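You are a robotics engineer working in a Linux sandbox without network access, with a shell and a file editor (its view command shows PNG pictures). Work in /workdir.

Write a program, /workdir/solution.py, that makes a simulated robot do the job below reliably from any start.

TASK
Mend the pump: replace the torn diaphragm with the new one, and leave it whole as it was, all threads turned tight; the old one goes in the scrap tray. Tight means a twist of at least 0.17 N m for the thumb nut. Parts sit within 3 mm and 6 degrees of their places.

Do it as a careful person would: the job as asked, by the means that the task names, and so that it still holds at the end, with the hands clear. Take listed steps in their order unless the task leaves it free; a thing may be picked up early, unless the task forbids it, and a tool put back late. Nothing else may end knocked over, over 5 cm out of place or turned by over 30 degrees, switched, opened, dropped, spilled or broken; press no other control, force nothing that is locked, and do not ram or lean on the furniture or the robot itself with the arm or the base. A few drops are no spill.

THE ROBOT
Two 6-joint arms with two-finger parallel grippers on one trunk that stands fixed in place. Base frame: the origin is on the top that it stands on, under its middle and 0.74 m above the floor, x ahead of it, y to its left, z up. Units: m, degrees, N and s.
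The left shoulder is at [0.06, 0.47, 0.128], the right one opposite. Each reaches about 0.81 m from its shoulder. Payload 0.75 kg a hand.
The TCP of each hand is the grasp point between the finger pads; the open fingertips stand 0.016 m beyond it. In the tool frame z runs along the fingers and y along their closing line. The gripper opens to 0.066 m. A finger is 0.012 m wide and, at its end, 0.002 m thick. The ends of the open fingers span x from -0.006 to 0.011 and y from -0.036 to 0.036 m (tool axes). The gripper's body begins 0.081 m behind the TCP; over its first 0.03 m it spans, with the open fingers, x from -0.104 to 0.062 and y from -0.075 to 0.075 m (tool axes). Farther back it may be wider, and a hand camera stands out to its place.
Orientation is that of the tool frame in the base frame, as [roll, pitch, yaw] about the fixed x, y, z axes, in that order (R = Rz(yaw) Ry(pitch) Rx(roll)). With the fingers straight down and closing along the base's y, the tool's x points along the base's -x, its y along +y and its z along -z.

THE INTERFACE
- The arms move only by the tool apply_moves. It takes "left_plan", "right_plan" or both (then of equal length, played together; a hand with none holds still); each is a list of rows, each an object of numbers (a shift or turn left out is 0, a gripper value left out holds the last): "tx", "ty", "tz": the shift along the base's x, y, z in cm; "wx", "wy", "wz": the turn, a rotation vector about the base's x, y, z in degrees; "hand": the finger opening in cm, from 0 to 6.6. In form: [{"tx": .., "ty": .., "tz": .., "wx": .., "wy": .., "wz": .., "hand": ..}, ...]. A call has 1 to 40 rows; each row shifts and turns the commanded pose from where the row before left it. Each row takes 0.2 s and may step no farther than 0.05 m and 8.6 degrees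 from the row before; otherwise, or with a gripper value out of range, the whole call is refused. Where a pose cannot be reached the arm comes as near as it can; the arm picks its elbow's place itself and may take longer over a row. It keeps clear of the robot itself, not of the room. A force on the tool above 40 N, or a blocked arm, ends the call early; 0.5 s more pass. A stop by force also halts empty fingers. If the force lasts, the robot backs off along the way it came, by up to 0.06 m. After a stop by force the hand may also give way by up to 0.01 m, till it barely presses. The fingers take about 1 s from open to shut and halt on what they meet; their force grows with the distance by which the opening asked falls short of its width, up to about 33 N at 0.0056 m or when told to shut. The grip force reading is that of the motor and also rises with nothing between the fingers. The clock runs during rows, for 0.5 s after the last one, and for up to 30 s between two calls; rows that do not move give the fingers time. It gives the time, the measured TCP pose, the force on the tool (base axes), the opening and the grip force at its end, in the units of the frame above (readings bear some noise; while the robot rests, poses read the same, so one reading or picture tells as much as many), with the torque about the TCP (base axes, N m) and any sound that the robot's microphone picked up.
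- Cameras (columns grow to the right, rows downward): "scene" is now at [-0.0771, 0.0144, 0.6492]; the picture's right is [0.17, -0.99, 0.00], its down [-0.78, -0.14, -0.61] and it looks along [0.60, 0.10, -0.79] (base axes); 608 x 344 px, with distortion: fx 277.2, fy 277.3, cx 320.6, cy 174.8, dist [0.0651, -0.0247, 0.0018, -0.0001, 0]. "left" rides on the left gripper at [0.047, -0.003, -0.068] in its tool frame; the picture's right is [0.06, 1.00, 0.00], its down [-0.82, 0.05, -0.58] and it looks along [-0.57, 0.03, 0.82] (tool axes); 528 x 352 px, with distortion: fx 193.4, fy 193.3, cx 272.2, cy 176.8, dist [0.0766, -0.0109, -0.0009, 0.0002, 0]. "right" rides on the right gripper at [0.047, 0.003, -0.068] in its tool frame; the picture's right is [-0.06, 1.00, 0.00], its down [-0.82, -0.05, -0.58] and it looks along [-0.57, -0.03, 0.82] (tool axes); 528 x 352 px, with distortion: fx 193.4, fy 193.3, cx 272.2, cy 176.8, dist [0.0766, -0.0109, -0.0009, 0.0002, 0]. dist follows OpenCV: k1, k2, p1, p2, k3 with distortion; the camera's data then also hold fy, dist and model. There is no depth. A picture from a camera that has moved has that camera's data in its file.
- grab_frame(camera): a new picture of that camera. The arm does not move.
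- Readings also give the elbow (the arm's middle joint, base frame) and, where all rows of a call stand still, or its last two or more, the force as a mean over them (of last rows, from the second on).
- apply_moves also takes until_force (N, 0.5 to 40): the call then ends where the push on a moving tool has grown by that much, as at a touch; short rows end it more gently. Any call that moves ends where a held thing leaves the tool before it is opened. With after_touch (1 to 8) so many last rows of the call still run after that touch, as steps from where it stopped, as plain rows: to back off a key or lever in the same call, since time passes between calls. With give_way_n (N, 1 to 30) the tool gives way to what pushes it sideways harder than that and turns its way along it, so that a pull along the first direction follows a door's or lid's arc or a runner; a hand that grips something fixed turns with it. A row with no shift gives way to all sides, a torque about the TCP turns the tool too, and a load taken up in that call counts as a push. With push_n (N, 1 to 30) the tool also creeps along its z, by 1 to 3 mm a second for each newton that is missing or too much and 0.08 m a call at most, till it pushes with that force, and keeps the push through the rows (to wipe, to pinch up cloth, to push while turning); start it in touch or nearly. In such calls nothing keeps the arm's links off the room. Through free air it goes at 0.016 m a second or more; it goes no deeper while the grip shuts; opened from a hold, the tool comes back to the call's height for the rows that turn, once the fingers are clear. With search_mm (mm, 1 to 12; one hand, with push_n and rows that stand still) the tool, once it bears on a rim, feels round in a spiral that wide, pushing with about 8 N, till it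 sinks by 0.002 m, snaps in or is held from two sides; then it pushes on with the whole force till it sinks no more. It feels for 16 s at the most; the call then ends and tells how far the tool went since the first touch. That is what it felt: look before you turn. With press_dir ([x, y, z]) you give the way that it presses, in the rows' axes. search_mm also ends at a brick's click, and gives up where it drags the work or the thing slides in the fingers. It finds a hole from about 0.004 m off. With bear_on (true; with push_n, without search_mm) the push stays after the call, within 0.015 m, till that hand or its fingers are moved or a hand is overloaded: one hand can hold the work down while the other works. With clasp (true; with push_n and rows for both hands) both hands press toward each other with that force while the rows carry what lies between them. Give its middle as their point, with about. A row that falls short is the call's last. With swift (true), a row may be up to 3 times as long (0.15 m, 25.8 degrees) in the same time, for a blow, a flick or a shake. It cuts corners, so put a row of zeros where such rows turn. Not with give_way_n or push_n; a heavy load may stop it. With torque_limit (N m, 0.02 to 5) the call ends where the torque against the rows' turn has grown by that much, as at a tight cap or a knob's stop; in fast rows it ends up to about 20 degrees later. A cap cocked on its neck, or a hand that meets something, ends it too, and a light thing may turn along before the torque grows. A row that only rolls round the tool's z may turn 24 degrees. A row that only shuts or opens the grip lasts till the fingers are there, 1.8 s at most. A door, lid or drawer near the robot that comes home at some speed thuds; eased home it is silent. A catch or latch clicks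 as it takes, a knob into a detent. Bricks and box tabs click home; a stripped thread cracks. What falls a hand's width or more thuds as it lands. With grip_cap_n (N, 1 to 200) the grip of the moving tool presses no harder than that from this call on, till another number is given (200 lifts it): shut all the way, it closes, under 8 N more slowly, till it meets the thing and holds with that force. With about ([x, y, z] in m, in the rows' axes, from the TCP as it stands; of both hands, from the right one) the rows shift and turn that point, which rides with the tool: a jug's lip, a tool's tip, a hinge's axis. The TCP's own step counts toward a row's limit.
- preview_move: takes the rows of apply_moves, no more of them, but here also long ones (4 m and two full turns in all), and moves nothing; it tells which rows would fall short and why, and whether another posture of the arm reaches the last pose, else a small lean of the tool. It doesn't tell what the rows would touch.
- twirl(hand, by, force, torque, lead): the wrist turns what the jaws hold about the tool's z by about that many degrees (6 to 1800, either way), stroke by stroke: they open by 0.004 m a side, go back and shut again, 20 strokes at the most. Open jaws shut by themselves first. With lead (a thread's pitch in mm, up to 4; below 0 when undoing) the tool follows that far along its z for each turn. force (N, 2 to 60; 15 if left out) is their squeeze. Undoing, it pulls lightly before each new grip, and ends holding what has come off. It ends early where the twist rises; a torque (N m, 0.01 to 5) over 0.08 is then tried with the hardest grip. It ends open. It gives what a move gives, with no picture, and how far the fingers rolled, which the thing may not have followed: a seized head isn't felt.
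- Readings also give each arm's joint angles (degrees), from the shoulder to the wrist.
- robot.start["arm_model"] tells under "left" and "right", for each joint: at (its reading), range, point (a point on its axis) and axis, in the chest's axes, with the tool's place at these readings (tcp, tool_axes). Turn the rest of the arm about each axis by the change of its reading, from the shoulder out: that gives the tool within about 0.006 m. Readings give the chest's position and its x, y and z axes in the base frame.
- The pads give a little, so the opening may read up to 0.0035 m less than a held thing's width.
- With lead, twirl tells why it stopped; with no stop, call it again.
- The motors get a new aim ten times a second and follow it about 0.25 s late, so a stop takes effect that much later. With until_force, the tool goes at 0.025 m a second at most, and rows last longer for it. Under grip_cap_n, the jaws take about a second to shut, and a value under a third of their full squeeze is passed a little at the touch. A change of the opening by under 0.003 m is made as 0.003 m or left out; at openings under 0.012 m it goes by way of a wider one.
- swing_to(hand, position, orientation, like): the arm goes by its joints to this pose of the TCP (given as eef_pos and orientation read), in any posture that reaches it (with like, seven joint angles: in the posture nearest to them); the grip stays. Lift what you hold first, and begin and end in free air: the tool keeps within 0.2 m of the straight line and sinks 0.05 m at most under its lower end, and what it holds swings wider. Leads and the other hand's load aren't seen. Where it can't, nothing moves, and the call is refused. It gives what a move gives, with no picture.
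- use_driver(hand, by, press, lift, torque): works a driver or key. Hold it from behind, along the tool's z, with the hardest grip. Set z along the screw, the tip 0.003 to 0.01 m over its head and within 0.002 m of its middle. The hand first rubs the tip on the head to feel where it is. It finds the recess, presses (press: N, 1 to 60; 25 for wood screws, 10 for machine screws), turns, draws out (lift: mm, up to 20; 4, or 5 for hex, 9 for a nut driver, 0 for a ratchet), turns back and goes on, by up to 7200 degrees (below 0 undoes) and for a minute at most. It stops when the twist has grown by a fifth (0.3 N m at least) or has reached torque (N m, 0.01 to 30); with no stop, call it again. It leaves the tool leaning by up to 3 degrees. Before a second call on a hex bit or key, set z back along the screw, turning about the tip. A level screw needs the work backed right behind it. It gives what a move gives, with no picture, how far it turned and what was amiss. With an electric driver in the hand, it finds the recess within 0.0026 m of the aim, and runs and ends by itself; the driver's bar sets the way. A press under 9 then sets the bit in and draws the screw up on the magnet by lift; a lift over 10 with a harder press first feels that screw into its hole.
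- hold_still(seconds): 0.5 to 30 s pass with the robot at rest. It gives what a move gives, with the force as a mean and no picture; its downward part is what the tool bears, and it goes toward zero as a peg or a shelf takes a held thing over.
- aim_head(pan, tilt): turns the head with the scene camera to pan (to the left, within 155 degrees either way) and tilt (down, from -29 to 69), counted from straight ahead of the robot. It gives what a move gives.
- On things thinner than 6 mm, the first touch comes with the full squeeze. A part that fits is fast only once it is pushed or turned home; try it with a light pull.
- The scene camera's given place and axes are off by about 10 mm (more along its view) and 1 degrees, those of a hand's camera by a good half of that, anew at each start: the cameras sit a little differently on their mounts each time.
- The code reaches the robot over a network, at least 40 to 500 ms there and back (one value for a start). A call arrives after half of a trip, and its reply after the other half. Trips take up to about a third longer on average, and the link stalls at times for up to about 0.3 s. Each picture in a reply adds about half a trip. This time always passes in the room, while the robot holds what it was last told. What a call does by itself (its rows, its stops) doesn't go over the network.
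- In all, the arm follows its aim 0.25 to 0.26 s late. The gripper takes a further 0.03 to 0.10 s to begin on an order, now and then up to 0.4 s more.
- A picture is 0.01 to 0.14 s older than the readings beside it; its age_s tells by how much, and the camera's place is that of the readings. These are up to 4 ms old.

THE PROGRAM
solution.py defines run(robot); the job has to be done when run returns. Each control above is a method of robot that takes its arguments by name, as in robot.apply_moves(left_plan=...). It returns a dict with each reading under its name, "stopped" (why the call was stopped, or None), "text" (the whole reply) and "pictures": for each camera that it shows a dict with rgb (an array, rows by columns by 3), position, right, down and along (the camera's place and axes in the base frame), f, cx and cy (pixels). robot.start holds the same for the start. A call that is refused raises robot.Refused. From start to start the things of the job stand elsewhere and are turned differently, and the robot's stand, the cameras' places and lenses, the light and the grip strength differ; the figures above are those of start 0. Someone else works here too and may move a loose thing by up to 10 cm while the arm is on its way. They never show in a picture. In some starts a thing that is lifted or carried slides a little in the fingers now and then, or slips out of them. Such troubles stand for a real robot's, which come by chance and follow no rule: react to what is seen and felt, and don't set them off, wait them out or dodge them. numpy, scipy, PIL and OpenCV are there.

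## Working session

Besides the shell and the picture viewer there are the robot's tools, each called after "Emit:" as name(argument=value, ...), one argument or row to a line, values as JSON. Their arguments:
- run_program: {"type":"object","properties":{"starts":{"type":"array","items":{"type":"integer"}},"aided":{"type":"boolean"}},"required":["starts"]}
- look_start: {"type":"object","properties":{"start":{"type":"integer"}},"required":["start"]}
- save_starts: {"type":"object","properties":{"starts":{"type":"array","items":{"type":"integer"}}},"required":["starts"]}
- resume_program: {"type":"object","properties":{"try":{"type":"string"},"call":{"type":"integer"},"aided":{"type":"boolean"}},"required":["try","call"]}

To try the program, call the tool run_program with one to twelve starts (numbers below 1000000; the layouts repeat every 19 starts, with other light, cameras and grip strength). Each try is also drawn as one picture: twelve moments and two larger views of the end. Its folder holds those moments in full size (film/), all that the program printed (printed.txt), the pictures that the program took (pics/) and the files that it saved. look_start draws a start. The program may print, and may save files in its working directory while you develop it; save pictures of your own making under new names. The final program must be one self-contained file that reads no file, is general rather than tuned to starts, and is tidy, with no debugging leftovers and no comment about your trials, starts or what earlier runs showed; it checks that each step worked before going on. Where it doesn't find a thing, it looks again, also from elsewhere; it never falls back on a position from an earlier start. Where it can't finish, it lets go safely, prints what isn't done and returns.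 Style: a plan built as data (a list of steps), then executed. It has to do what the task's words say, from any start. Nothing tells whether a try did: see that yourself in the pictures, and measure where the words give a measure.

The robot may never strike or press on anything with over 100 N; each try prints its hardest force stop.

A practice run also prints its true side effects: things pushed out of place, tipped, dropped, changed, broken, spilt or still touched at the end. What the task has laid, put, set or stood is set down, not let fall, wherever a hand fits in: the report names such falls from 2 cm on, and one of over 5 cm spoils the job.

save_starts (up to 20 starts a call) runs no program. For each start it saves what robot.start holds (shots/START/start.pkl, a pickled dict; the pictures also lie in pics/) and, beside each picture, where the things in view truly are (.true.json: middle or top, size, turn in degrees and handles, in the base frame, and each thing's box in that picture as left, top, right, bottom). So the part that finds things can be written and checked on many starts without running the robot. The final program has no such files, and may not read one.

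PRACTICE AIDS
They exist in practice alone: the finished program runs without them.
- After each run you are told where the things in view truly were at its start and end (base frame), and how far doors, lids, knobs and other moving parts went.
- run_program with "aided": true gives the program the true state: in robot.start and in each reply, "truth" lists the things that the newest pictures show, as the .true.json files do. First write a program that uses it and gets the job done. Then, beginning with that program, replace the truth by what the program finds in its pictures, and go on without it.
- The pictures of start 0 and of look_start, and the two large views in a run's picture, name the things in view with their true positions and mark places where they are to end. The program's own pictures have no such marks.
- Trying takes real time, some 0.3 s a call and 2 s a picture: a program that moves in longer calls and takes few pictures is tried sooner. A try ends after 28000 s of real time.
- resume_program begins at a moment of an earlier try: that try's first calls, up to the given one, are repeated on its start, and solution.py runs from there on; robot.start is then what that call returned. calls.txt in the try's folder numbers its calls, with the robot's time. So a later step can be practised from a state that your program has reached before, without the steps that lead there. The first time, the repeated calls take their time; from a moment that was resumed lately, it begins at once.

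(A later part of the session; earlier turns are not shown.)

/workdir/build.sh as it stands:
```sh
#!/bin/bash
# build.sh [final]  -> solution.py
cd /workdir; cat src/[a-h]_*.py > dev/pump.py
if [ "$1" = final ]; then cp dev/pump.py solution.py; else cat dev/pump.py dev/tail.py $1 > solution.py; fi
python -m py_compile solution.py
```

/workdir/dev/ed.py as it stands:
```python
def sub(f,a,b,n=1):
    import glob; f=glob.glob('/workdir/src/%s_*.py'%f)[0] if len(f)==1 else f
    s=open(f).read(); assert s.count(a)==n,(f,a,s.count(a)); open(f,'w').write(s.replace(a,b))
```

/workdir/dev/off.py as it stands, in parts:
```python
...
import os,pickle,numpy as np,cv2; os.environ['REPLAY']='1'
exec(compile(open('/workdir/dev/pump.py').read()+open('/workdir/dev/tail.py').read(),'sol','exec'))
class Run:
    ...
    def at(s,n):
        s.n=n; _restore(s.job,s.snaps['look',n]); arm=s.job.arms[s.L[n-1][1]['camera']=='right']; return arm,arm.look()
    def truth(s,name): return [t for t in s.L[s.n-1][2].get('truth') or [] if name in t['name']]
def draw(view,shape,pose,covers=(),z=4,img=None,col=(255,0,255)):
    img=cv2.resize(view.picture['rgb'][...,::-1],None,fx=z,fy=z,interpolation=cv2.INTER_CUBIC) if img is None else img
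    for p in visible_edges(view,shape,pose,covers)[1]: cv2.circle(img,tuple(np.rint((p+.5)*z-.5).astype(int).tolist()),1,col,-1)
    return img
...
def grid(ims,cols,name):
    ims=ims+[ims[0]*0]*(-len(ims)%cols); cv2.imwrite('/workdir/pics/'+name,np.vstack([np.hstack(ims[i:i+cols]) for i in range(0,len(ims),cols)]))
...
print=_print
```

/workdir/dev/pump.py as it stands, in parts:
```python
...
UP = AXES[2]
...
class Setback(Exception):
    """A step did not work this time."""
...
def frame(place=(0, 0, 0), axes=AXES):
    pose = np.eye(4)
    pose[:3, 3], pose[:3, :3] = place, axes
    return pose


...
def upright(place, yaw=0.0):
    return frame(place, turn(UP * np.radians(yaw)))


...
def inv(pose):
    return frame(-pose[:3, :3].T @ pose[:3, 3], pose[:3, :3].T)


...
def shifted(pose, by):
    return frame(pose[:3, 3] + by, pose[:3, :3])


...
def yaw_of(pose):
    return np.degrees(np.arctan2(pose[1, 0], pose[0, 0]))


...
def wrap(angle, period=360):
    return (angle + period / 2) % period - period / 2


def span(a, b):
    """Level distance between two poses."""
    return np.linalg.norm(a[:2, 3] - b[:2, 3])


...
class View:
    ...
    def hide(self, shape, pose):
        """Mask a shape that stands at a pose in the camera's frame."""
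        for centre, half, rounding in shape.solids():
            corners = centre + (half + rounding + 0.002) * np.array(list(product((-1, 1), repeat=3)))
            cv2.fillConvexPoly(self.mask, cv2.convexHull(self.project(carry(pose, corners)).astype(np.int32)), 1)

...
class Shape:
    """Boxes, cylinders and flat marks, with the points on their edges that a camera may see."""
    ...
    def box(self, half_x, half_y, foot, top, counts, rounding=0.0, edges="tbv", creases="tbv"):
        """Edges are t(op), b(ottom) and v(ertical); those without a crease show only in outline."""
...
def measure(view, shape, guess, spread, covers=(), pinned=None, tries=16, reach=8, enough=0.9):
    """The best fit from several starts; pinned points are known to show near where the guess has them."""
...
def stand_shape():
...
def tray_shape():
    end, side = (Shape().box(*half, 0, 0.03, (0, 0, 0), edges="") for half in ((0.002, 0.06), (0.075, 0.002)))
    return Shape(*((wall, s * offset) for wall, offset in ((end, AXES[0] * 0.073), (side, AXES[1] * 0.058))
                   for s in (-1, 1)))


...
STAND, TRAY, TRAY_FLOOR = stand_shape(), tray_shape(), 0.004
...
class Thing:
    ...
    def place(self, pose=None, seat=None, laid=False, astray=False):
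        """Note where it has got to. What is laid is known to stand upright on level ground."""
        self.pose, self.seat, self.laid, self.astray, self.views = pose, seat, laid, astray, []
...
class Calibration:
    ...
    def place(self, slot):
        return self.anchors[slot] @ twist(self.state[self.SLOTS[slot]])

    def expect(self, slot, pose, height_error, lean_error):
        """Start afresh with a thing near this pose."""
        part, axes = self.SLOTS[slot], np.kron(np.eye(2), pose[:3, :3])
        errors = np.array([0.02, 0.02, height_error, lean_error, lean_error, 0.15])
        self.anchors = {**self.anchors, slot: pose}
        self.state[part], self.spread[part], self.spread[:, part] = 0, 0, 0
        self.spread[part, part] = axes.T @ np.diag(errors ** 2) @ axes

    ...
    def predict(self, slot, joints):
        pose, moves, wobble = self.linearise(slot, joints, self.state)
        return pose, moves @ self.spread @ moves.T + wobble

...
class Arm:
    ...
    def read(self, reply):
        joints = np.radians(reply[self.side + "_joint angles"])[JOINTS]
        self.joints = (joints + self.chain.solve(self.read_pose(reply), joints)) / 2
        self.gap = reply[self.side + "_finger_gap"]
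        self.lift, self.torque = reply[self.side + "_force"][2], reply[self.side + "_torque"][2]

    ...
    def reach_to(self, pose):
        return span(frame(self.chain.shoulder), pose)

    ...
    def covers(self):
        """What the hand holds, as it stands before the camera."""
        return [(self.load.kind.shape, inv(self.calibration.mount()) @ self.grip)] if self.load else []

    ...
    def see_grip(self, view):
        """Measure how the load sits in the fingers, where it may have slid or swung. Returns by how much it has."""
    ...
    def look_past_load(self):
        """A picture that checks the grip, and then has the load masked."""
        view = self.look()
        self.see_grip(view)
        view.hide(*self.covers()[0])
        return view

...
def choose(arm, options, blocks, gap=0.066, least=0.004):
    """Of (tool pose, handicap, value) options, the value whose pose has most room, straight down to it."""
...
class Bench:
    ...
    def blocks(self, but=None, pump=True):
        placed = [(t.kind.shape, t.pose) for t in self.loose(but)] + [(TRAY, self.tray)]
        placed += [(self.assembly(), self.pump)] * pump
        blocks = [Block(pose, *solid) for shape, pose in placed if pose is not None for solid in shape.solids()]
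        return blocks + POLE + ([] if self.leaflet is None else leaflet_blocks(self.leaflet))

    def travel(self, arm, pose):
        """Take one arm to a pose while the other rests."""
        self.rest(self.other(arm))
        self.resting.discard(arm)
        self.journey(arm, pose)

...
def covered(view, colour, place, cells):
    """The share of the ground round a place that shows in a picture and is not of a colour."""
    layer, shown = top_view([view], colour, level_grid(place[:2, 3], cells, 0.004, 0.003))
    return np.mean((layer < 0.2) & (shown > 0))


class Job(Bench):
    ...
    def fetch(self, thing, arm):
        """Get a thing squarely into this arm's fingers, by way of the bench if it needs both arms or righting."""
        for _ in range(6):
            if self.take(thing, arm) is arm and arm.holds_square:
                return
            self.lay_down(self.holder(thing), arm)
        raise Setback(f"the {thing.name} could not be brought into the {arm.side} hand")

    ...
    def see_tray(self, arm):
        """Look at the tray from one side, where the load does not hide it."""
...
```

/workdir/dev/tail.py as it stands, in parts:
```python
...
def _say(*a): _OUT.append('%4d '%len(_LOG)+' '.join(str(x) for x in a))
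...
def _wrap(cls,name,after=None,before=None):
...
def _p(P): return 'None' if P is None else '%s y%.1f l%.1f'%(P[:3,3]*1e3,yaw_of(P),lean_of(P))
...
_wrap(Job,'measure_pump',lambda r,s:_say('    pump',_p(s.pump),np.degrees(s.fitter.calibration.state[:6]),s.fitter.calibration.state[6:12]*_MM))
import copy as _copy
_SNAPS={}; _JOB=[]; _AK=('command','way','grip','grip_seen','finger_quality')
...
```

Emit:
run_program(
  starts=[404,407],
  aided=true,
)

```text
start 404: the program ran to its end; ended at 1179 s after 725 calls; force stops 0; side effects: none; picture: runs/046_start404/film.png
truly, at the start (base frame, m): new diaphragm middle [0.061, 0.242, 0.006], turned -70.0 degrees; valve head middle [0.131, 0.046, 0.124], turned -135.0 degrees; thumb nut middle [0.131, 0.072, 0.146], turned -135.0 degrees; thumb nut middle [0.131, 0.02, 0.146], turned -135.0 degrees; torn diaphragm middle [0.131, 0.046, 0.104], turned -135.0 degrees; mend scrap top [0.06, -0.184, 0.004], turned -103.0 degrees; repair leaflet middle [0.432, 0.177, 0.133], turned -137.0 degrees
truly, at the end (base frame, m): new diaphragm middle [0.131, 0.047, 0.104], turned -135.0 degrees; valve head middle [0.131, 0.045, 0.124], turned -135.0 degrees; thumb nut middle [0.131, 0.072, 0.147], turned 121.0 degrees; thumb nut middle [0.131, 0.02, 0.147], turned 136.0 degrees; torn diaphragm middle [0.053, -0.211, 0.01], turned 76.0 degrees; mend scrap top [0.06, -0.185, 0.004], turned -103.0 degrees; repair leaflet middle [0.432, 0.177, 0.133], turned -137.0 degrees
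[697] The first nut is tight at 0.27 N m.
[724] The second nut is tight at 0.28 N m.
[725] The pump is mended.
calls 725 real 811 s {'aim_head': 8, 'grab_frame': 44, 'swing_to': 3, 'apply_moves': 722} cpu 34

start 407: the program ran to its end; ended at 1421 s after 751 calls; force stops 0; side effects: none; picture: runs/046_start407/film.png
truly, at the start (base frame, m): new diaphragm middle [0.004, 0.13, 0.006], turned -78.0 degrees; valve head middle [0.131, 0.046, 0.124], turned -135.0 degrees; thumb nut middle [0.131, 0.072, 0.146], turned -135.0 degrees; thumb nut middle [0.131, 0.02, 0.146], turned -135.0 degrees; torn diaphragm middle [0.131, 0.046, 0.104], turned -135.0 degrees; mend scrap top [0.051, -0.17, 0.004], turned -160.0 degrees; repair leaflet middle [0.509, 0.125, 0.133], turned -118.0 degrees
truly, at the end (base frame, m): new diaphragm middle [0.131, 0.045, 0.104], turned 45.0 degrees; valve head middle [0.131, 0.045, 0.124], turned -135.0 degrees; thumb nut middle [0.131, 0.072, 0.147], turned 129.0 degrees; thumb nut middle [0.131, 0.02, 0.147], turned 147.0 degrees; torn diaphragm middle [0.056, -0.176, 0.01], turned -72.0 degrees; mend scrap top [0.051, -0.17, 0.004], turned -160.0 degrees
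[715] The first nut is tight at 0.27 N m.
[750] The second nut is tight at 0.27 N m.
[751] The pump is mended.
calls 751 real 929 s {'aim_head': 9, 'grab_frame': 57, 'swing_to': 4, 'apply_moves': 837} cpu 24
```

```bash
cd /workdir/dev && grep -n "see_tray" -A14 ../runs/046_start404/trace.txt | cut -c1-200; grep -n "STEP measure" -B8 ../runs/046_start404/trace.txt | cut -c1-200; cat > t43.py <<'EOF'
import sys,re,glob,time
from off import *
from multiprocessing import Pool
RIM=Shape().box(0.075,0.06,0,0.03,(30,24,2),creases="")
def refine(arm,view,tray):
    arm.calibration.expect("loose",tray,0.002,0.004)
    fit=measure(view,RIM,*arm.calibration.predict("loose",arm.joints),reach=24)
    seen=view.place@fit.pose
    return fit,upright((*seen[:2,3],0),yaw_of(seen))
def one(name):
    tr=open(f'/workdir/runs/{name}/trace.txt').read().split('\n')
    R=Run(name)
    ns=[int(l.split()[0]) for l in tr if 'covered red' in l]
    if len(ns)<2: return name+' none',None
    n=ns[-2]; m=ns[-1]
    k=max(l for l in R.looks if l<n)
    R.n=m; torn=R.truth('torn'); tray=R.truth('scrap tray')
    s=R.snaps['look',m]; tp=[t for t in s['things'] if t['name']=='torn diaphragm'][0]['pose']
    est=tp[:2,3]-(np.array(torn[0]['centre'][:2])-np.array(tray[0]['centre'][:2]))
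    E=lambda P:(inv(P)@frame((*est,0)))[:2,3]*1e3
    R.at(n); t0=R.job.tray
    arm,v1=R.at(k); arm.see_grip(v1); v1.hide(*arm.covers()[0])
    f1,t1=refine(arm,v1,t0)
    arm,v2=R.at(n); arm.see_grip(v2); v2.hide(*arm.covers()[0])
    f2,t2=refine(arm,v2,t0)
    f3,t3=refine(arm,v2,t1)
    return f'{name} {arm.side:5} now {E(t0)} | side q{f1.quality:.2f} {E(t1)} | above q{f2.quality:.2f} {E(t2)} | both {E(t3)}',np.hstack([draw(v1,RIM,f1.pose,z=1),draw(v2,RIM,f2.pose,z=1)])
if __name__=='__main__':
    names=sorted(p.split('/')[-1] for p in glob.glob('/workdir/runs/04[01346]_*'))
    ims=[]
    with Pool(2) as p:
        for r,im in p.imap(one,names):
            print(r,flush=True)
            if im is not None: ims.append(im)
    grid(ims[-8:],2,'tray_a.png')
EOF
timeout 570 python t43.py
```

```text
203: 316 > see_tray right
204- 316     route right [array([221., -77.,  90.]), array([ 181., -105.,  199.])]
205- 319       fit#32 q0.77 [-0.   0.1 -0.1  0.2 -0.2  0.2]
206- 319     grip [ 3.1 -0.2 17.6 -0.1 -1.2 89.8] gap 0.0534 square True world [ 189.2 -109.3  182.9] y30.3 l1.1
207- 319       search 0.78 [  57. -211.    0.] y75.0 l0.0 0.43 [  95. -119.    0.] y63.0 l0.0
208- 319     route right [array([  48., -213.,   70.])]
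209- 321       fit#33 q0.76 [-0.  -0.1  0.1 -0.1 -0.1 -0.2]
210- 321     grip [ 3.2 -0.1 17.5  0.1 -1.2 89.9] gap 0.0534 square True world [  59.3 -209.3   59.6] y74.7 l0.8
211- 321     covered red 0.000
212- 321 > set_down right
213- 327     lower [-0.2 -0.3 12.8 -0.   0.   0.1] F[-0.8 -5.8 24.1]
214- 330       fit#34 q0.96 [-1.5  0.7  0.6 -0.2  0.   0. ]
215- 330     track torn diaphragm [  55.5 -212.7    4.4] y75.0 l0.0 [2.52, 0.07]
216- 330     covered red 0.000
217- 330 STEP fit the new diaphragm
7-  10     route left [array([300., 470., 335.])]
8-  12     route right [array([ 300., -470.,  335.])]
9-  20       search 0.94 [134.  45.   0.] y-140.0 l0.0 0.54 [305. 126.   0.] y-120.0 l0.0
10-  20       search 0.93 [128.  30.   0.] y-130.0 l0.0 0.54 [371. 159.   0.] y50.0 l0.0
11-  20       search 0.94 [134.  36.   0.] y-140.0 l0.0 0.51 [380. 168.   0.] y40.0 l0.0
12-  20       search 0.44 [  55. -175.    0.] y72.0 l0.0 0.19 [120. -70.   0.] y48.0 l0.0
13-  20       search 0.72 [  55. -195.    0.] y78.0 l0.0 0.21 [ 65. -95.   0.] y90.0 l0.0
14-  20       search 0.71 [  60. -185.    0.] y72.0 l0.0 0.21 [ 75. -85.   0.] y90.0 l0.0
15:  20 STEP measure the pump
040_start112 right now [ 4.3 -0.9] | side q0.98 [-1.7 -0.5] | above q1.00 [0.8 1.3] | both [-0.4 -0.2]
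040_start118 none
040_start124 left  now [1.9 0.6] | side q0.99 [-4.9 -2. ] | above q0.96 [0.7 0.1] | both [-1.5  0.2]
040_start125 left  now [ 2.7 -2.5] | side q0.95 [-2.3  1.6] | above q0.97 [ 1.5 -0.2] | both [-0.6 -0.2]
040_start126 left  now [1.7 0.2] | side q0.96 [-4.5 -0.3] | above q1.00 [ 0.7 -1.5] | both [-1.5 -1.4]
040_start127 left  now [ 1.5 -1.4] | side q0.86 [-4.7 -1. ] | above q0.94 [ 0.9 -0.6] | both [-1.6 -0.6]
040_start128 none
040_start129 left  now [ 1.3 -0.3] | side q0.98 [-4.2  1.7] | above q0.95 [0.5 0.4] | both [-1.9  0.6]
040_start130 left  now [-4.2  4.2] | side q0.81 [-12.6  -0.1] | above q0.97 [-0.6  2.3] | both [-0.7  0.4]
040_start131 right now [-3.1  2.3] | side q0.95 [ 2.  -0.4] | above q0.96 [-1.9  0.9] | both [0.6 1. ]
040_start132 left  now [-3.6 -0.5] | side q0.77 [-4.9  1.7] | above q1.00 [-2.1 -1.2] | both [-2.1 -1.1]
040_start133 left  now [-0.7  0.3] | side q1.00 [1.4 5.2] | above q1.00 [-1.  -1.2] | both [ 1.2 -1. ]
041_start118 left  now [ 0.5 -1.3] | side q0.94 [-10.2  -1.8] | above q0.97 [ 1.  -2.2] | both [-0.4 -0.4]
041_start128 right now [-1.1  1.1] | side q1.00 [3.5 2.6] | above q0.97 [ 0.2 -1. ] | both [1.3 0.5]
041_start134 left  now [-0.4  1.6] | side q0.89 [ 0.1 -3.3] | above q1.00 [-0.1  0.2] | both [-0.1 -3.1]
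041_start135 left  now [ 2.1 -2.6] | side q0.95 [-2.9 -2.3] | above q1.00 [ 1.1 -1.5] | both [-1.1 -1.4]
041_start136 right now [-3.6  2.4] | side q0.91 [0.4 6.8] | above q1.00 [ 0.4 -0.5] | both [0.5 9. ]
041_start138 right now [-0.2 -3.5] | side q0.97 [-0.3 -7. ] | above q0.94 [ 0.3 -1.4] | both [  0.5 -10.1]
041_start139 left  now [ 2.5 -1. ] | side q0.59 [ -2.5 -19. ] | above q0.97 [ 1.2 -0.7] | both [ -1.1 -19.3]
041_start140 left  now [-0.3  2.7] | side q0.95 [1.  0.1] | above q0.97 [0.8 1. ] | both [0.8 1. ]
041_start141 right now [ 1.6 16.7] | side q0.92 [ 5.2 16.6] | above q0.96 [-0.1  0.1] | both [-0.   0.1]
041_start142 left  now [-0.7 -1. ] | side q0.93 [-2.2 -2.8] | above q1.00 [ 0.6 -0.7] | both [-1.6 -0.8]
041_start143 left  now [1.2 1. ] | side q0.99 [-5.1 -0.6] | above q0.96 [ 0.2 -0.5] | both [-1.9 -0.4]
043_start212 right now [-3.3  4.2] | side q0.95 [0.8 8.3] | above q1.00 [-1.3  1.2] | both [0.9 1. ]
043_start214 right now [2.5 2.5] | side q0.91 [ 4.8 -0.7] | above q1.00 [0.9 1.3] | both [0.9 1.3]
043_start215 left  now [-0.3  1.1] | side q0.93 [-4.1  1.2] | above q1.00 [-0.  -2.3] | both [-1.  -0.9]
043_start216 left  now [-1.4  5.5] | side q0.97 [0.2 0.4] | above q0.95 [0.  1.9] | both [0.3 1. ]
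043_start217 right now [-5.   8.8] | side q1.00 [3.  8.2] | above q0.94 [-1.5  0.5] | both [0.8 0.5]
043_start218 left  now [0.6 0.2] | side q1.00 [-2.9 -2.2] | above q1.00 [ 0.1 -0.2] | both [-1.   1.1]
043_start219 left  now [-1.4  0.8] | side q0.98 [-5.6 -2.4] | above q1.00 [ 0.2 -2.1] | both [-0.9 -0.8]
043_start220 left  now [ 1.7 -3.4] | side q0.84 [-9.1  0.6] | above q1.00 [ 1.  -1.1] | both [-1.2 -0.5]
043_start221 left  now [ 0.4 -0.3] | side q0.84 [-2.9 -0.3] | above q0.95 [ 0.1 -0.5] | both [-2.1 -0.9]
043_start222 left  now [ 1.2 -0.9] | side q1.00 [-3.6 -2.1] | above q0.95 [ 1.1 -0.6] | both [-1.1 -0.5]
043_start223 right now [-3.2 -0.4] | side q1.00 [ 1.8 -1.2] | above q1.00 [-1.3 -2.2] | both [ 1.  -2.6]
044_start224 left  now [-1.   0.7] | side q0.93 [-4.1  3.8] | above q0.97 [-0.5  0.7] | both [-1.8  2.3]
044_start225 left  now [-8.3  8.1] | side q0.95 [-8.3  5.3] | above q0.95 [-0.6  0.8] | both [-0.6  0.8]
044_start226 right now [-1.   0.8] | side q0.87 [10.2 -3.6] | above q0.96 [-1.   0.4] | both [1.2 0.4]
044_start227 left  now [-0.3 -0.3] | side q0.79 [ -2.2 -17.7] | above q1.00 [-1.3  0.4] | both [ -1.3 -17.7]
044_start228 left  now [0.4 0.3] | side q0.99 [-0.3  6.6] | above q0.95 [-1.   0.4] | both [-1.   0.4]
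044_start229 left  now [1.1 0.6] | side q0.94 [-0. -3.] | above q0.97 [1.2 0.4] | both [ 1.2 -3.3]
044_start231 right now [-4.5  9. ] | side q0.92 [1.6 4.4] | above q0.85 [-1.5  9.2] | both [-0.4  6. ]
044_start232 left  now [-2.2  2.9] | side q0.83 [ 2.6 -0.5] | above q0.94 [-0.3  0.3] | both [1.1 0.5]
044_start251 left  now [1.4 0.4] | side q0.80 [-16.5   3.1] | above q0.94 [ 0.8 -0.1] | both [ 0.8 -0.1]
044_start289 left  now [-0.8 -1.9] | side q0.94 [-3.5 -3.2] | above q1.00 [-0.6 -0.8] | both [-1.6 -1.8]
044_start308 left  now [-0.2  3. ] | side q0.95 [1.5 5.6] | above q1.00 [-0.3  2.1] | both [-0.3  2.2]
046_start404 right now [26.6  0.1] | side q0.79 [19.2  0.3] | above q0.48 [21.7 -1.6] | both [-0.3  4.7]
046_start407 right now [-2.7  7.4] | side q0.92 [3.6 7.6] | above q0.93 [-1.4  0.7] | both [-0.1  0.8]
```

```bash
cd /workdir/dev && cat > t44.py <<'EOF'
import sys,re,glob,time
from off import *
from multiprocessing import Pool
RIM=Shape().box(0.075,0.06,0,0.03,(30,24,2),creases="")
def refine(arm,view,tray):
    arm.calibration.expect("loose",tray,0.002,0.004)
    fit=measure(view,RIM,*arm.calibration.predict("loose",arm.joints),reach=24,tries=80,enough=1.02)
    seen=view.place@fit.pose
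    return fit,upright((*seen[:2,3],0),yaw_of(seen))
def one(name):
    tr=open(f'/workdir/runs/{name}/trace.txt').read().split('\n')
    R=Run(name)
    ns=[int(l.split()[0]) for l in tr if 'covered red' in l]
    if len(ns)<2: return name+' none'
    n=ns[-2]; m=ns[-1]
    R.n=m; torn=R.truth('torn'); tray=R.truth('scrap tray')
    s=R.snaps['look',m]; tp=[t for t in s['things'] if t['name']=='torn diaphragm'][0]['pose']
    est=tp[:2,3]-(np.array(torn[0]['centre'][:2])-np.array(tray[0]['centre'][:2]))
    E=lambda P:(inv(P)@frame((*est,0)))[:2,3]*1e3
    arm,v2=R.at(n); t0=R.job.tray; arm.see_grip(v2); v2.hide(*arm.covers()[0])
    out=f'{name[4:]} now {E(t0)}'
    for off in ((0,0,0),(0.026,0,0),(-0.026,0,0),(0,0.015,0),(0,-0.015,0)):
        t=time.process_time(); f,t2=refine(arm,v2,t0@frame(off))
        out+=f' | q{f.quality:.2f} {E(t2).round()} {wrap(yaw_of(t2)-yaw_of(t0),180):.0f}'
    return out
if __name__=='__main__':
    names=sorted(p.split('/')[-1] for p in glob.glob('/workdir/runs/04[01346]_*'))
    with Pool(2) as p:
        for r in p.imap(one,names): print(r,flush=True)
EOF
timeout 570 python t44.py
```

```text
start112 now [ 4.3 -0.9] | q1.00 [1. 1.] -1 | q1.00 [-0. -0.] -1 | q1.00 [-0. -0.] -1 | q1.00 [  1. -16.] -1 | q1.00 [-0. -3.] -1
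040_start118 none
start124 now [1.9 0.6] | q0.96 [-2.  0.] -0 | q0.91 [-0. -0.] -0 | q0.96 [-2.  0.] -0 | q0.96 [-2.  0.] -0 | q0.96 [-2.  0.] -0
start125 now [ 2.7 -2.5] | q0.97 [-1. -0.] -0 | q0.97 [ 2. -0.] -0 | q0.94 [ 1. -2.] -0 | q0.97 [ 2. -0.] -0 | q0.97 [-1. -0.] -0
start126 now [1.7 0.2] | q1.00 [ 1. -1.] -2 | q0.96 [-0. -3.] -2 | q0.96 [-0. -3.] -2 | q0.96 [  1. -15.] -2 | q0.96 [-0. -3.] -2
start127 now [ 1.5 -1.4] | q0.94 [ 1. -1.] -1 | q0.92 [-0. -1.] -1 | q0.94 [-0. -1.] -1 | q0.94 [ 1. -1.] -1 | q0.94 [-2. -1.] -1
040_start128 none
start129 now [ 1.3 -0.3] | q0.95 [0. 0.] -2 | q0.95 [1. 0.] -2 | q0.94 [-1. -2.] -2 | q0.97 [  1. -15.] -2 | q0.93 [-2.  1.] -2
start130 now [-4.2  4.2] | q0.97 [-1.  2.] -1 | q0.90 [-2. 11.] -1 | q0.86 [1. 5.] -1 | q0.94 [ -2. -10.] -1 | q0.90 [-1. 11.] -1
start131 now [-3.1  2.3] | q0.96 [-2.  1.] -1 | q0.91 [-1.  1.] -1 | q0.98 [ 1. -1.] -1 | q0.96 [-1.  1.] -1 | q0.90 [-1. 17.] -1
start132 now [-3.6 -0.5] | q1.00 [-2. -1.] 1 | q1.00 [-2. -1.] 1 | q1.00 [ 0. -1.] 1 | q1.00 [ -2. -15.] 1 | q1.00 [-2. -1.] 1
start133 now [-0.7  0.3] | q1.00 [-1. -1.] 1 | q1.00 [-1. -1.] 1 | q1.00 [ 1. -1.] 1 | q1.00 [ -1. -16.] 1 | q1.00 [-1. -1.] 1
start118 now [ 0.5 -1.3] | q0.97 [ 1. -2.] 1 | q0.97 [-0. -0.] 1 | q0.97 [-0. -0.] 1 | q0.97 [-0. -0.] 1 | q0.96 [ 1. 14.] 1
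start128 now [-1.1  1.1] | q0.97 [ 0. -1.] 1 | q0.91 [ 0. -2.] 1 | q0.97 [ 1. -2.] 1 | q1.00 [1. 0.] 1 | q0.96 [ 0. 17.] 1
start134 now [-0.4  1.6] | q1.00 [-0.  0.] -1 | q1.00 [-0.  0.] -1 | q1.00 [1. 2.] -2 | q1.00 [ -0. -13.] -2 | q1.00 [-0.  0.] -1
start135 now [ 2.1 -2.6] | q1.00 [ 1. -2.] -1 | q1.00 [-0. -0.] -1 | q1.00 [-1. -1.] -1 | q1.00 [  1. -18.] -1 | q1.00 [-0. -0.] -1
start136 now [-3.6  2.4] | q1.00 [ 0. -1.] 2 | q0.97 [ 0. -0.] 2 | q0.97 [2. 1.] 2 | q0.97 [ 0. -3.] 2 | q1.00 [ 0. -0.] 2
start138 now [-0.2 -3.5] | q0.94 [ 0. -1.] 0 | q0.97 [-1. -3.] 0 | q0.97 [ 1. -3.] 1 | q0.97 [ 1. -3.] 1 | q0.97 [ 0. 11.] 0
start139 now [ 2.5 -1. ] | q0.97 [-1. -1.] 1 | q0.91 [ 0. -2.] 1 | q0.97 [-1. -1.] 1 | q0.90 [  1. -16.] 1 | q0.97 [-1. -1.] 1
start140 now [-0.3  2.7] | q0.97 [1. 1.] -0 | q0.97 [1. 1.] -0 | q1.00 [ 2. -1.] -0 | q0.97 [-0. -1.] -0 | q0.94 [-0.  3.] -0
start141 now [ 1.6 16.7] | q0.96 [-0.  0.] 0 | q0.96 [-0.  0.] 0 | q0.81 [ 1. 20.] 0 | q0.96 [-0.  0.] 0 | q0.96 [-0. -3.] 0
start142 now [-0.7 -1. ] | q1.00 [ 1. -1.] -0 | q0.93 [-1.  2.] -0 | q0.94 [10. -2.] -0 | q0.93 [ -1. -16.] -0 | q0.94 [-1.  1.] -0
start143 now [1.2 1. ] | q0.96 [-2. -0.] -1 | q0.91 [-1. -1.] -1 | q0.96 [-1. -0.] -1 | q0.96 [-2. -0.] -1 | q0.96 [-2. -0.] -1
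start212 now [-3.3  4.2] | q1.00 [-1.  1.] -1 | q1.00 [-1.  1.] -1 | q1.00 [1. 1.] -1 | q1.00 [-1. -1.] -1 | q1.00 [-0.  3.] -1
start214 now [2.5 2.5] | q1.00 [1. 1.] 2 | q1.00 [-0. -0.] 2 | q1.00 [1. 1.] 2 | q1.00 [1. 1.] 2 | q1.00 [ 1. 18.] 2
start215 now [-0.3  1.1] | q1.00 [-0. -2.] 1 | q1.00 [-0. -2.] 1 | q1.00 [1. 1.] 1 | q1.00 [ -0. -14.] 1 | q1.00 [-1. -1.] 2
start216 now [-1.4  5.5] | q0.95 [0. 2.] -1 | q0.89 [-1. 10.] -1 | q0.95 [ 9. -0.] -0 | q0.97 [-1. -9.] -0 | q0.90 [-1. 10.] -1
start217 now [-5.   8.8] | q0.94 [-2.  0.] -2 | q0.90 [-0.  1.] -2 | q0.94 [1. 0.] -2 | q0.94 [1. 0.] -2 | q0.90 [-0. 25.] -2
start218 now [0.6 0.2] | q1.00 [ 0. -0.] -0 | q1.00 [-1.  1.] -0 | q1.00 [ 0. -0.] -0 | q1.00 [1. 1.] -0 | q1.00 [1. 1.] -0
start219 now [-1.4  0.8] | q1.00 [ 0. -2.] -1 | q1.00 [ 0. -2.] -1 | q1.00 [ 1. -1.] -1 | q1.00 [ 0. -2.] -1 | q1.00 [0. 0.] -1
start220 now [ 1.7 -3.4] | q1.00 [ 1. -1.] -0 | q0.94 [ 1. -1.] -0 | q0.97 [-1. -1.] -0 | q0.93 [ -1. -18.] -0 | q0.97 [-1. -1.] -0
start221 now [ 0.4 -0.3] | q0.95 [ 0. -1.] 1 | q0.95 [-1. -1.] 1 | q1.00 [ 0. -1.] 1 | q1.00 [  0. -15.] 1 | q0.87 [0. 8.] 1
start222 now [ 1.2 -0.9] | q0.95 [ 1. -1.] -1 | q0.92 [-0. -1.] -1 | q0.93 [-0. -1.] -1 | q0.93 [-0. -1.] -1 | q0.93 [-0. -1.] -1
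start223 now [-3.2 -0.4] | q1.00 [-1. -2.] -2 | q1.00 [-0. -1.] -2 | q1.00 [ 1. -3.] -2 | q1.00 [1. 0.] -2 | q1.00 [-1. 15.] -2
start224 now [-1.   0.7] | q0.97 [-0.  1.] -2 | q0.97 [-2.  2.] -2 | q0.94 [-0. -2.] -2 | q0.97 [ -2. -14.] -1 | q0.97 [-2.  2.] -2
start225 now [-8.3  8.1] | q0.95 [-1.  1.] 0 | q0.95 [-1.  1.] 0 | q0.95 [-1.  1.] 0 | q0.95 [-1.  1.] 0 | q0.95 [-1.  1.] 0
start226 now [-1.   0.8] | q0.96 [-1.  0.] -1 | q0.96 [-1.  0.] -1 | q0.95 [ 1. -2.] -1 | q0.89 [ 0. -2.] -1 | q0.96 [-1.  0.] -1
start227 now [-0.3 -0.3] | q1.00 [-1.  0.] 1 | q1.00 [-1.  0.] 1 | q0.97 [1. 0.] 1 | q0.96 [ -1. -15.] 1 | q1.00 [-1.  0.] 1
start228 now [0.4 0.3] | q0.95 [-1.  0.] 1 | q0.95 [-1.  0.] 1 | q0.95 [1. 0.] 1 | q0.95 [-1.  0.] 1 | q0.95 [-1.  0.] 1
start229 now [1.1 0.6] | q1.00 [-1. -1.] -1 | q0.97 [1. 1.] -2 | q0.97 [1. 0.] -2 | q0.97 [  1. -15.] -2 | q0.84 [1. 9.] -2
start231 now [-4.5  9. ] | q0.97 [-2.  3.] -0 | q0.97 [-2.  8.] -0 | q0.84 [-0.  9.] -1 | q0.97 [-2. -6.] -0 | q0.84 [-0.  9.] -1
start232 now [-2.2  2.9] | q0.94 [-0.  0.] 1 | q0.93 [-1.  1.] 1 | q0.95 [1. 1.] 1 | q0.94 [-0.  0.] 1 | q0.94 [-0.  0.] 1
start251 now [1.4 0.4] | q0.94 [ 1. -0.] -0 | q0.94 [ 1. -0.] -0 | q0.96 [2. 0.] -0 | q0.94 [ 1. -0.] -0 | q0.94 [ 1. -0.] -0
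start289 now [-0.8 -1.9] | q1.00 [-1. -1.] 1 | q1.00 [-1.  2.] 1 | q1.00 [ 1. -2.] 1 | q1.00 [-1. -1.] 1 | q1.00 [-1. 13.] 1
start308 now [-0.2  3. ] | q1.00 [-0.  2.] 1 | q0.97 [-2.  4.] 1 | q1.00 [-0.  2.] 1 | q0.96 [-3.  2.] 0 | q0.96 [-0. 18.] 1
start404 now [26.6  0.1] | q0.96 [1. 1.] 1 | q0.93 [ 1. -2.] 1 | q0.54 [22.  1.] -1 | q0.93 [ 1. -2.] 1 | q1.00 [ 1. 15.] 1
start407 now [-2.7  7.4] | q0.93 [-1.  1.] 1 | q0.95 [-1.  1.] 1 | q0.92 [1. 1.] 1 | q0.88 [-1. -2.] 1 | q0.87 [-11.   1.] 1
```

```bash
cd /workdir && python - <<'EOF'
import sys; sys.path.insert(0,'dev')
from ed import sub
sub('d','''STAND, TRAY, TRAY_FLOOR = stand_shape(), tray_shape(), 0.004
''','''STAND, TRAY, TRAY_FLOOR = stand_shape(), tray_shape(), 0.004
TRAY_OUTLINE = Shape().box(0.075, 0.06, 0, 0.03, (30, 24, 2), creases="")
''')
sub('g','''    def scrap(self, thing):
        """Lay a thing in the middle of the tray."""
        nearest = min(self.arms, key=lambda arm: arm.reach_to(self.tray))
        arm = self.fitter if self.fitter.reach_to(self.tray) < 0.54 else nearest
        self.fetch(thing, arm)
        self.see_tray(arm)
        places = [self.tray @ upright((x, 0, TRAY_FLOOR), yaw) for x in (0, -0.015, 0.015) for yaw in (0, 90, 180, 270)]
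        pose = choose(arm, [(p @ inv(arm.grip), span(p, self.tray) * 0.5, p) for p in places], self.blocks())
        if pose is None:
            raise Setback("the tray is out of reach")
        self.travel(arm, shifted(pose, UP * 0.05) @ inv(arm.grip))
        if covered(arm.look_past_load(), "red", pose, 11) > 0.05:
''','''    def over_tray(self, arm):
        """Bring the load over a place in the tray. Returns that place and a picture of it."""
        places = [self.tray @ upright((x, 0, TRAY_FLOOR), yaw) for x in (0, -0.015, 0.015) for yaw in (0, 90, 180, 270)]
        pose = choose(arm, [(p @ inv(arm.grip), span(p, self.tray) * 0.5, p) for p in places], self.blocks())
        if pose is None:
            raise Setback("the tray is out of reach")
        self.travel(arm, shifted(pose, UP * 0.05) @ inv(arm.grip))
        return pose, arm.look_past_load()

    def measure_tray(self, arm, view):
        """Place the tray better by its outline in a picture from close above. Returns by how much."""
        before = self.tray
        arm.calibration.expect("loose", before, 0.002, 0.004)
        fit = measure(view, TRAY_OUTLINE, *arm.calibration.predict("loose", arm.joints), tries=80, reach=24, enough=1)
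        if fit.quality > 0.8:
            seen = view.place @ fit.pose
            self.tray = upright((*seen[:2, 3], 0), yaw_of(seen))
        return span(before, self.tray)

    def scrap(self, thing):
        """Lay a thing in the middle of the tray."""
        nearest = min(self.arms, key=lambda arm: arm.reach_to(self.tray))
        arm = self.fitter if self.fitter.reach_to(self.tray) < 0.54 else nearest
        self.fetch(thing, arm)
        self.see_tray(arm)
        pose, view = self.over_tray(arm)
        if self.measure_tray(arm, view) > 0.007:
            pose, view = self.over_tray(arm)
        if covered(view, "red", pose, 11) > 0.05:
''')
EOF
cat >> dev/tail.py <<'EOF'
EOF
python - <<'EOF'
p='/workdir/dev/tail.py'; s=open(p).read()
s=s.replace("import copy as _copy","_wrap(Job,'measure_tray',lambda r,s,*a:_say('    tray moved %.1f'%(r*1e3),_p(s.tray)))\nimport copy as _copy",1); open(p,'w').write(s)
EOF
./build.sh; awk 'length>120' dev/pump.py
```

```text
(no output)
```

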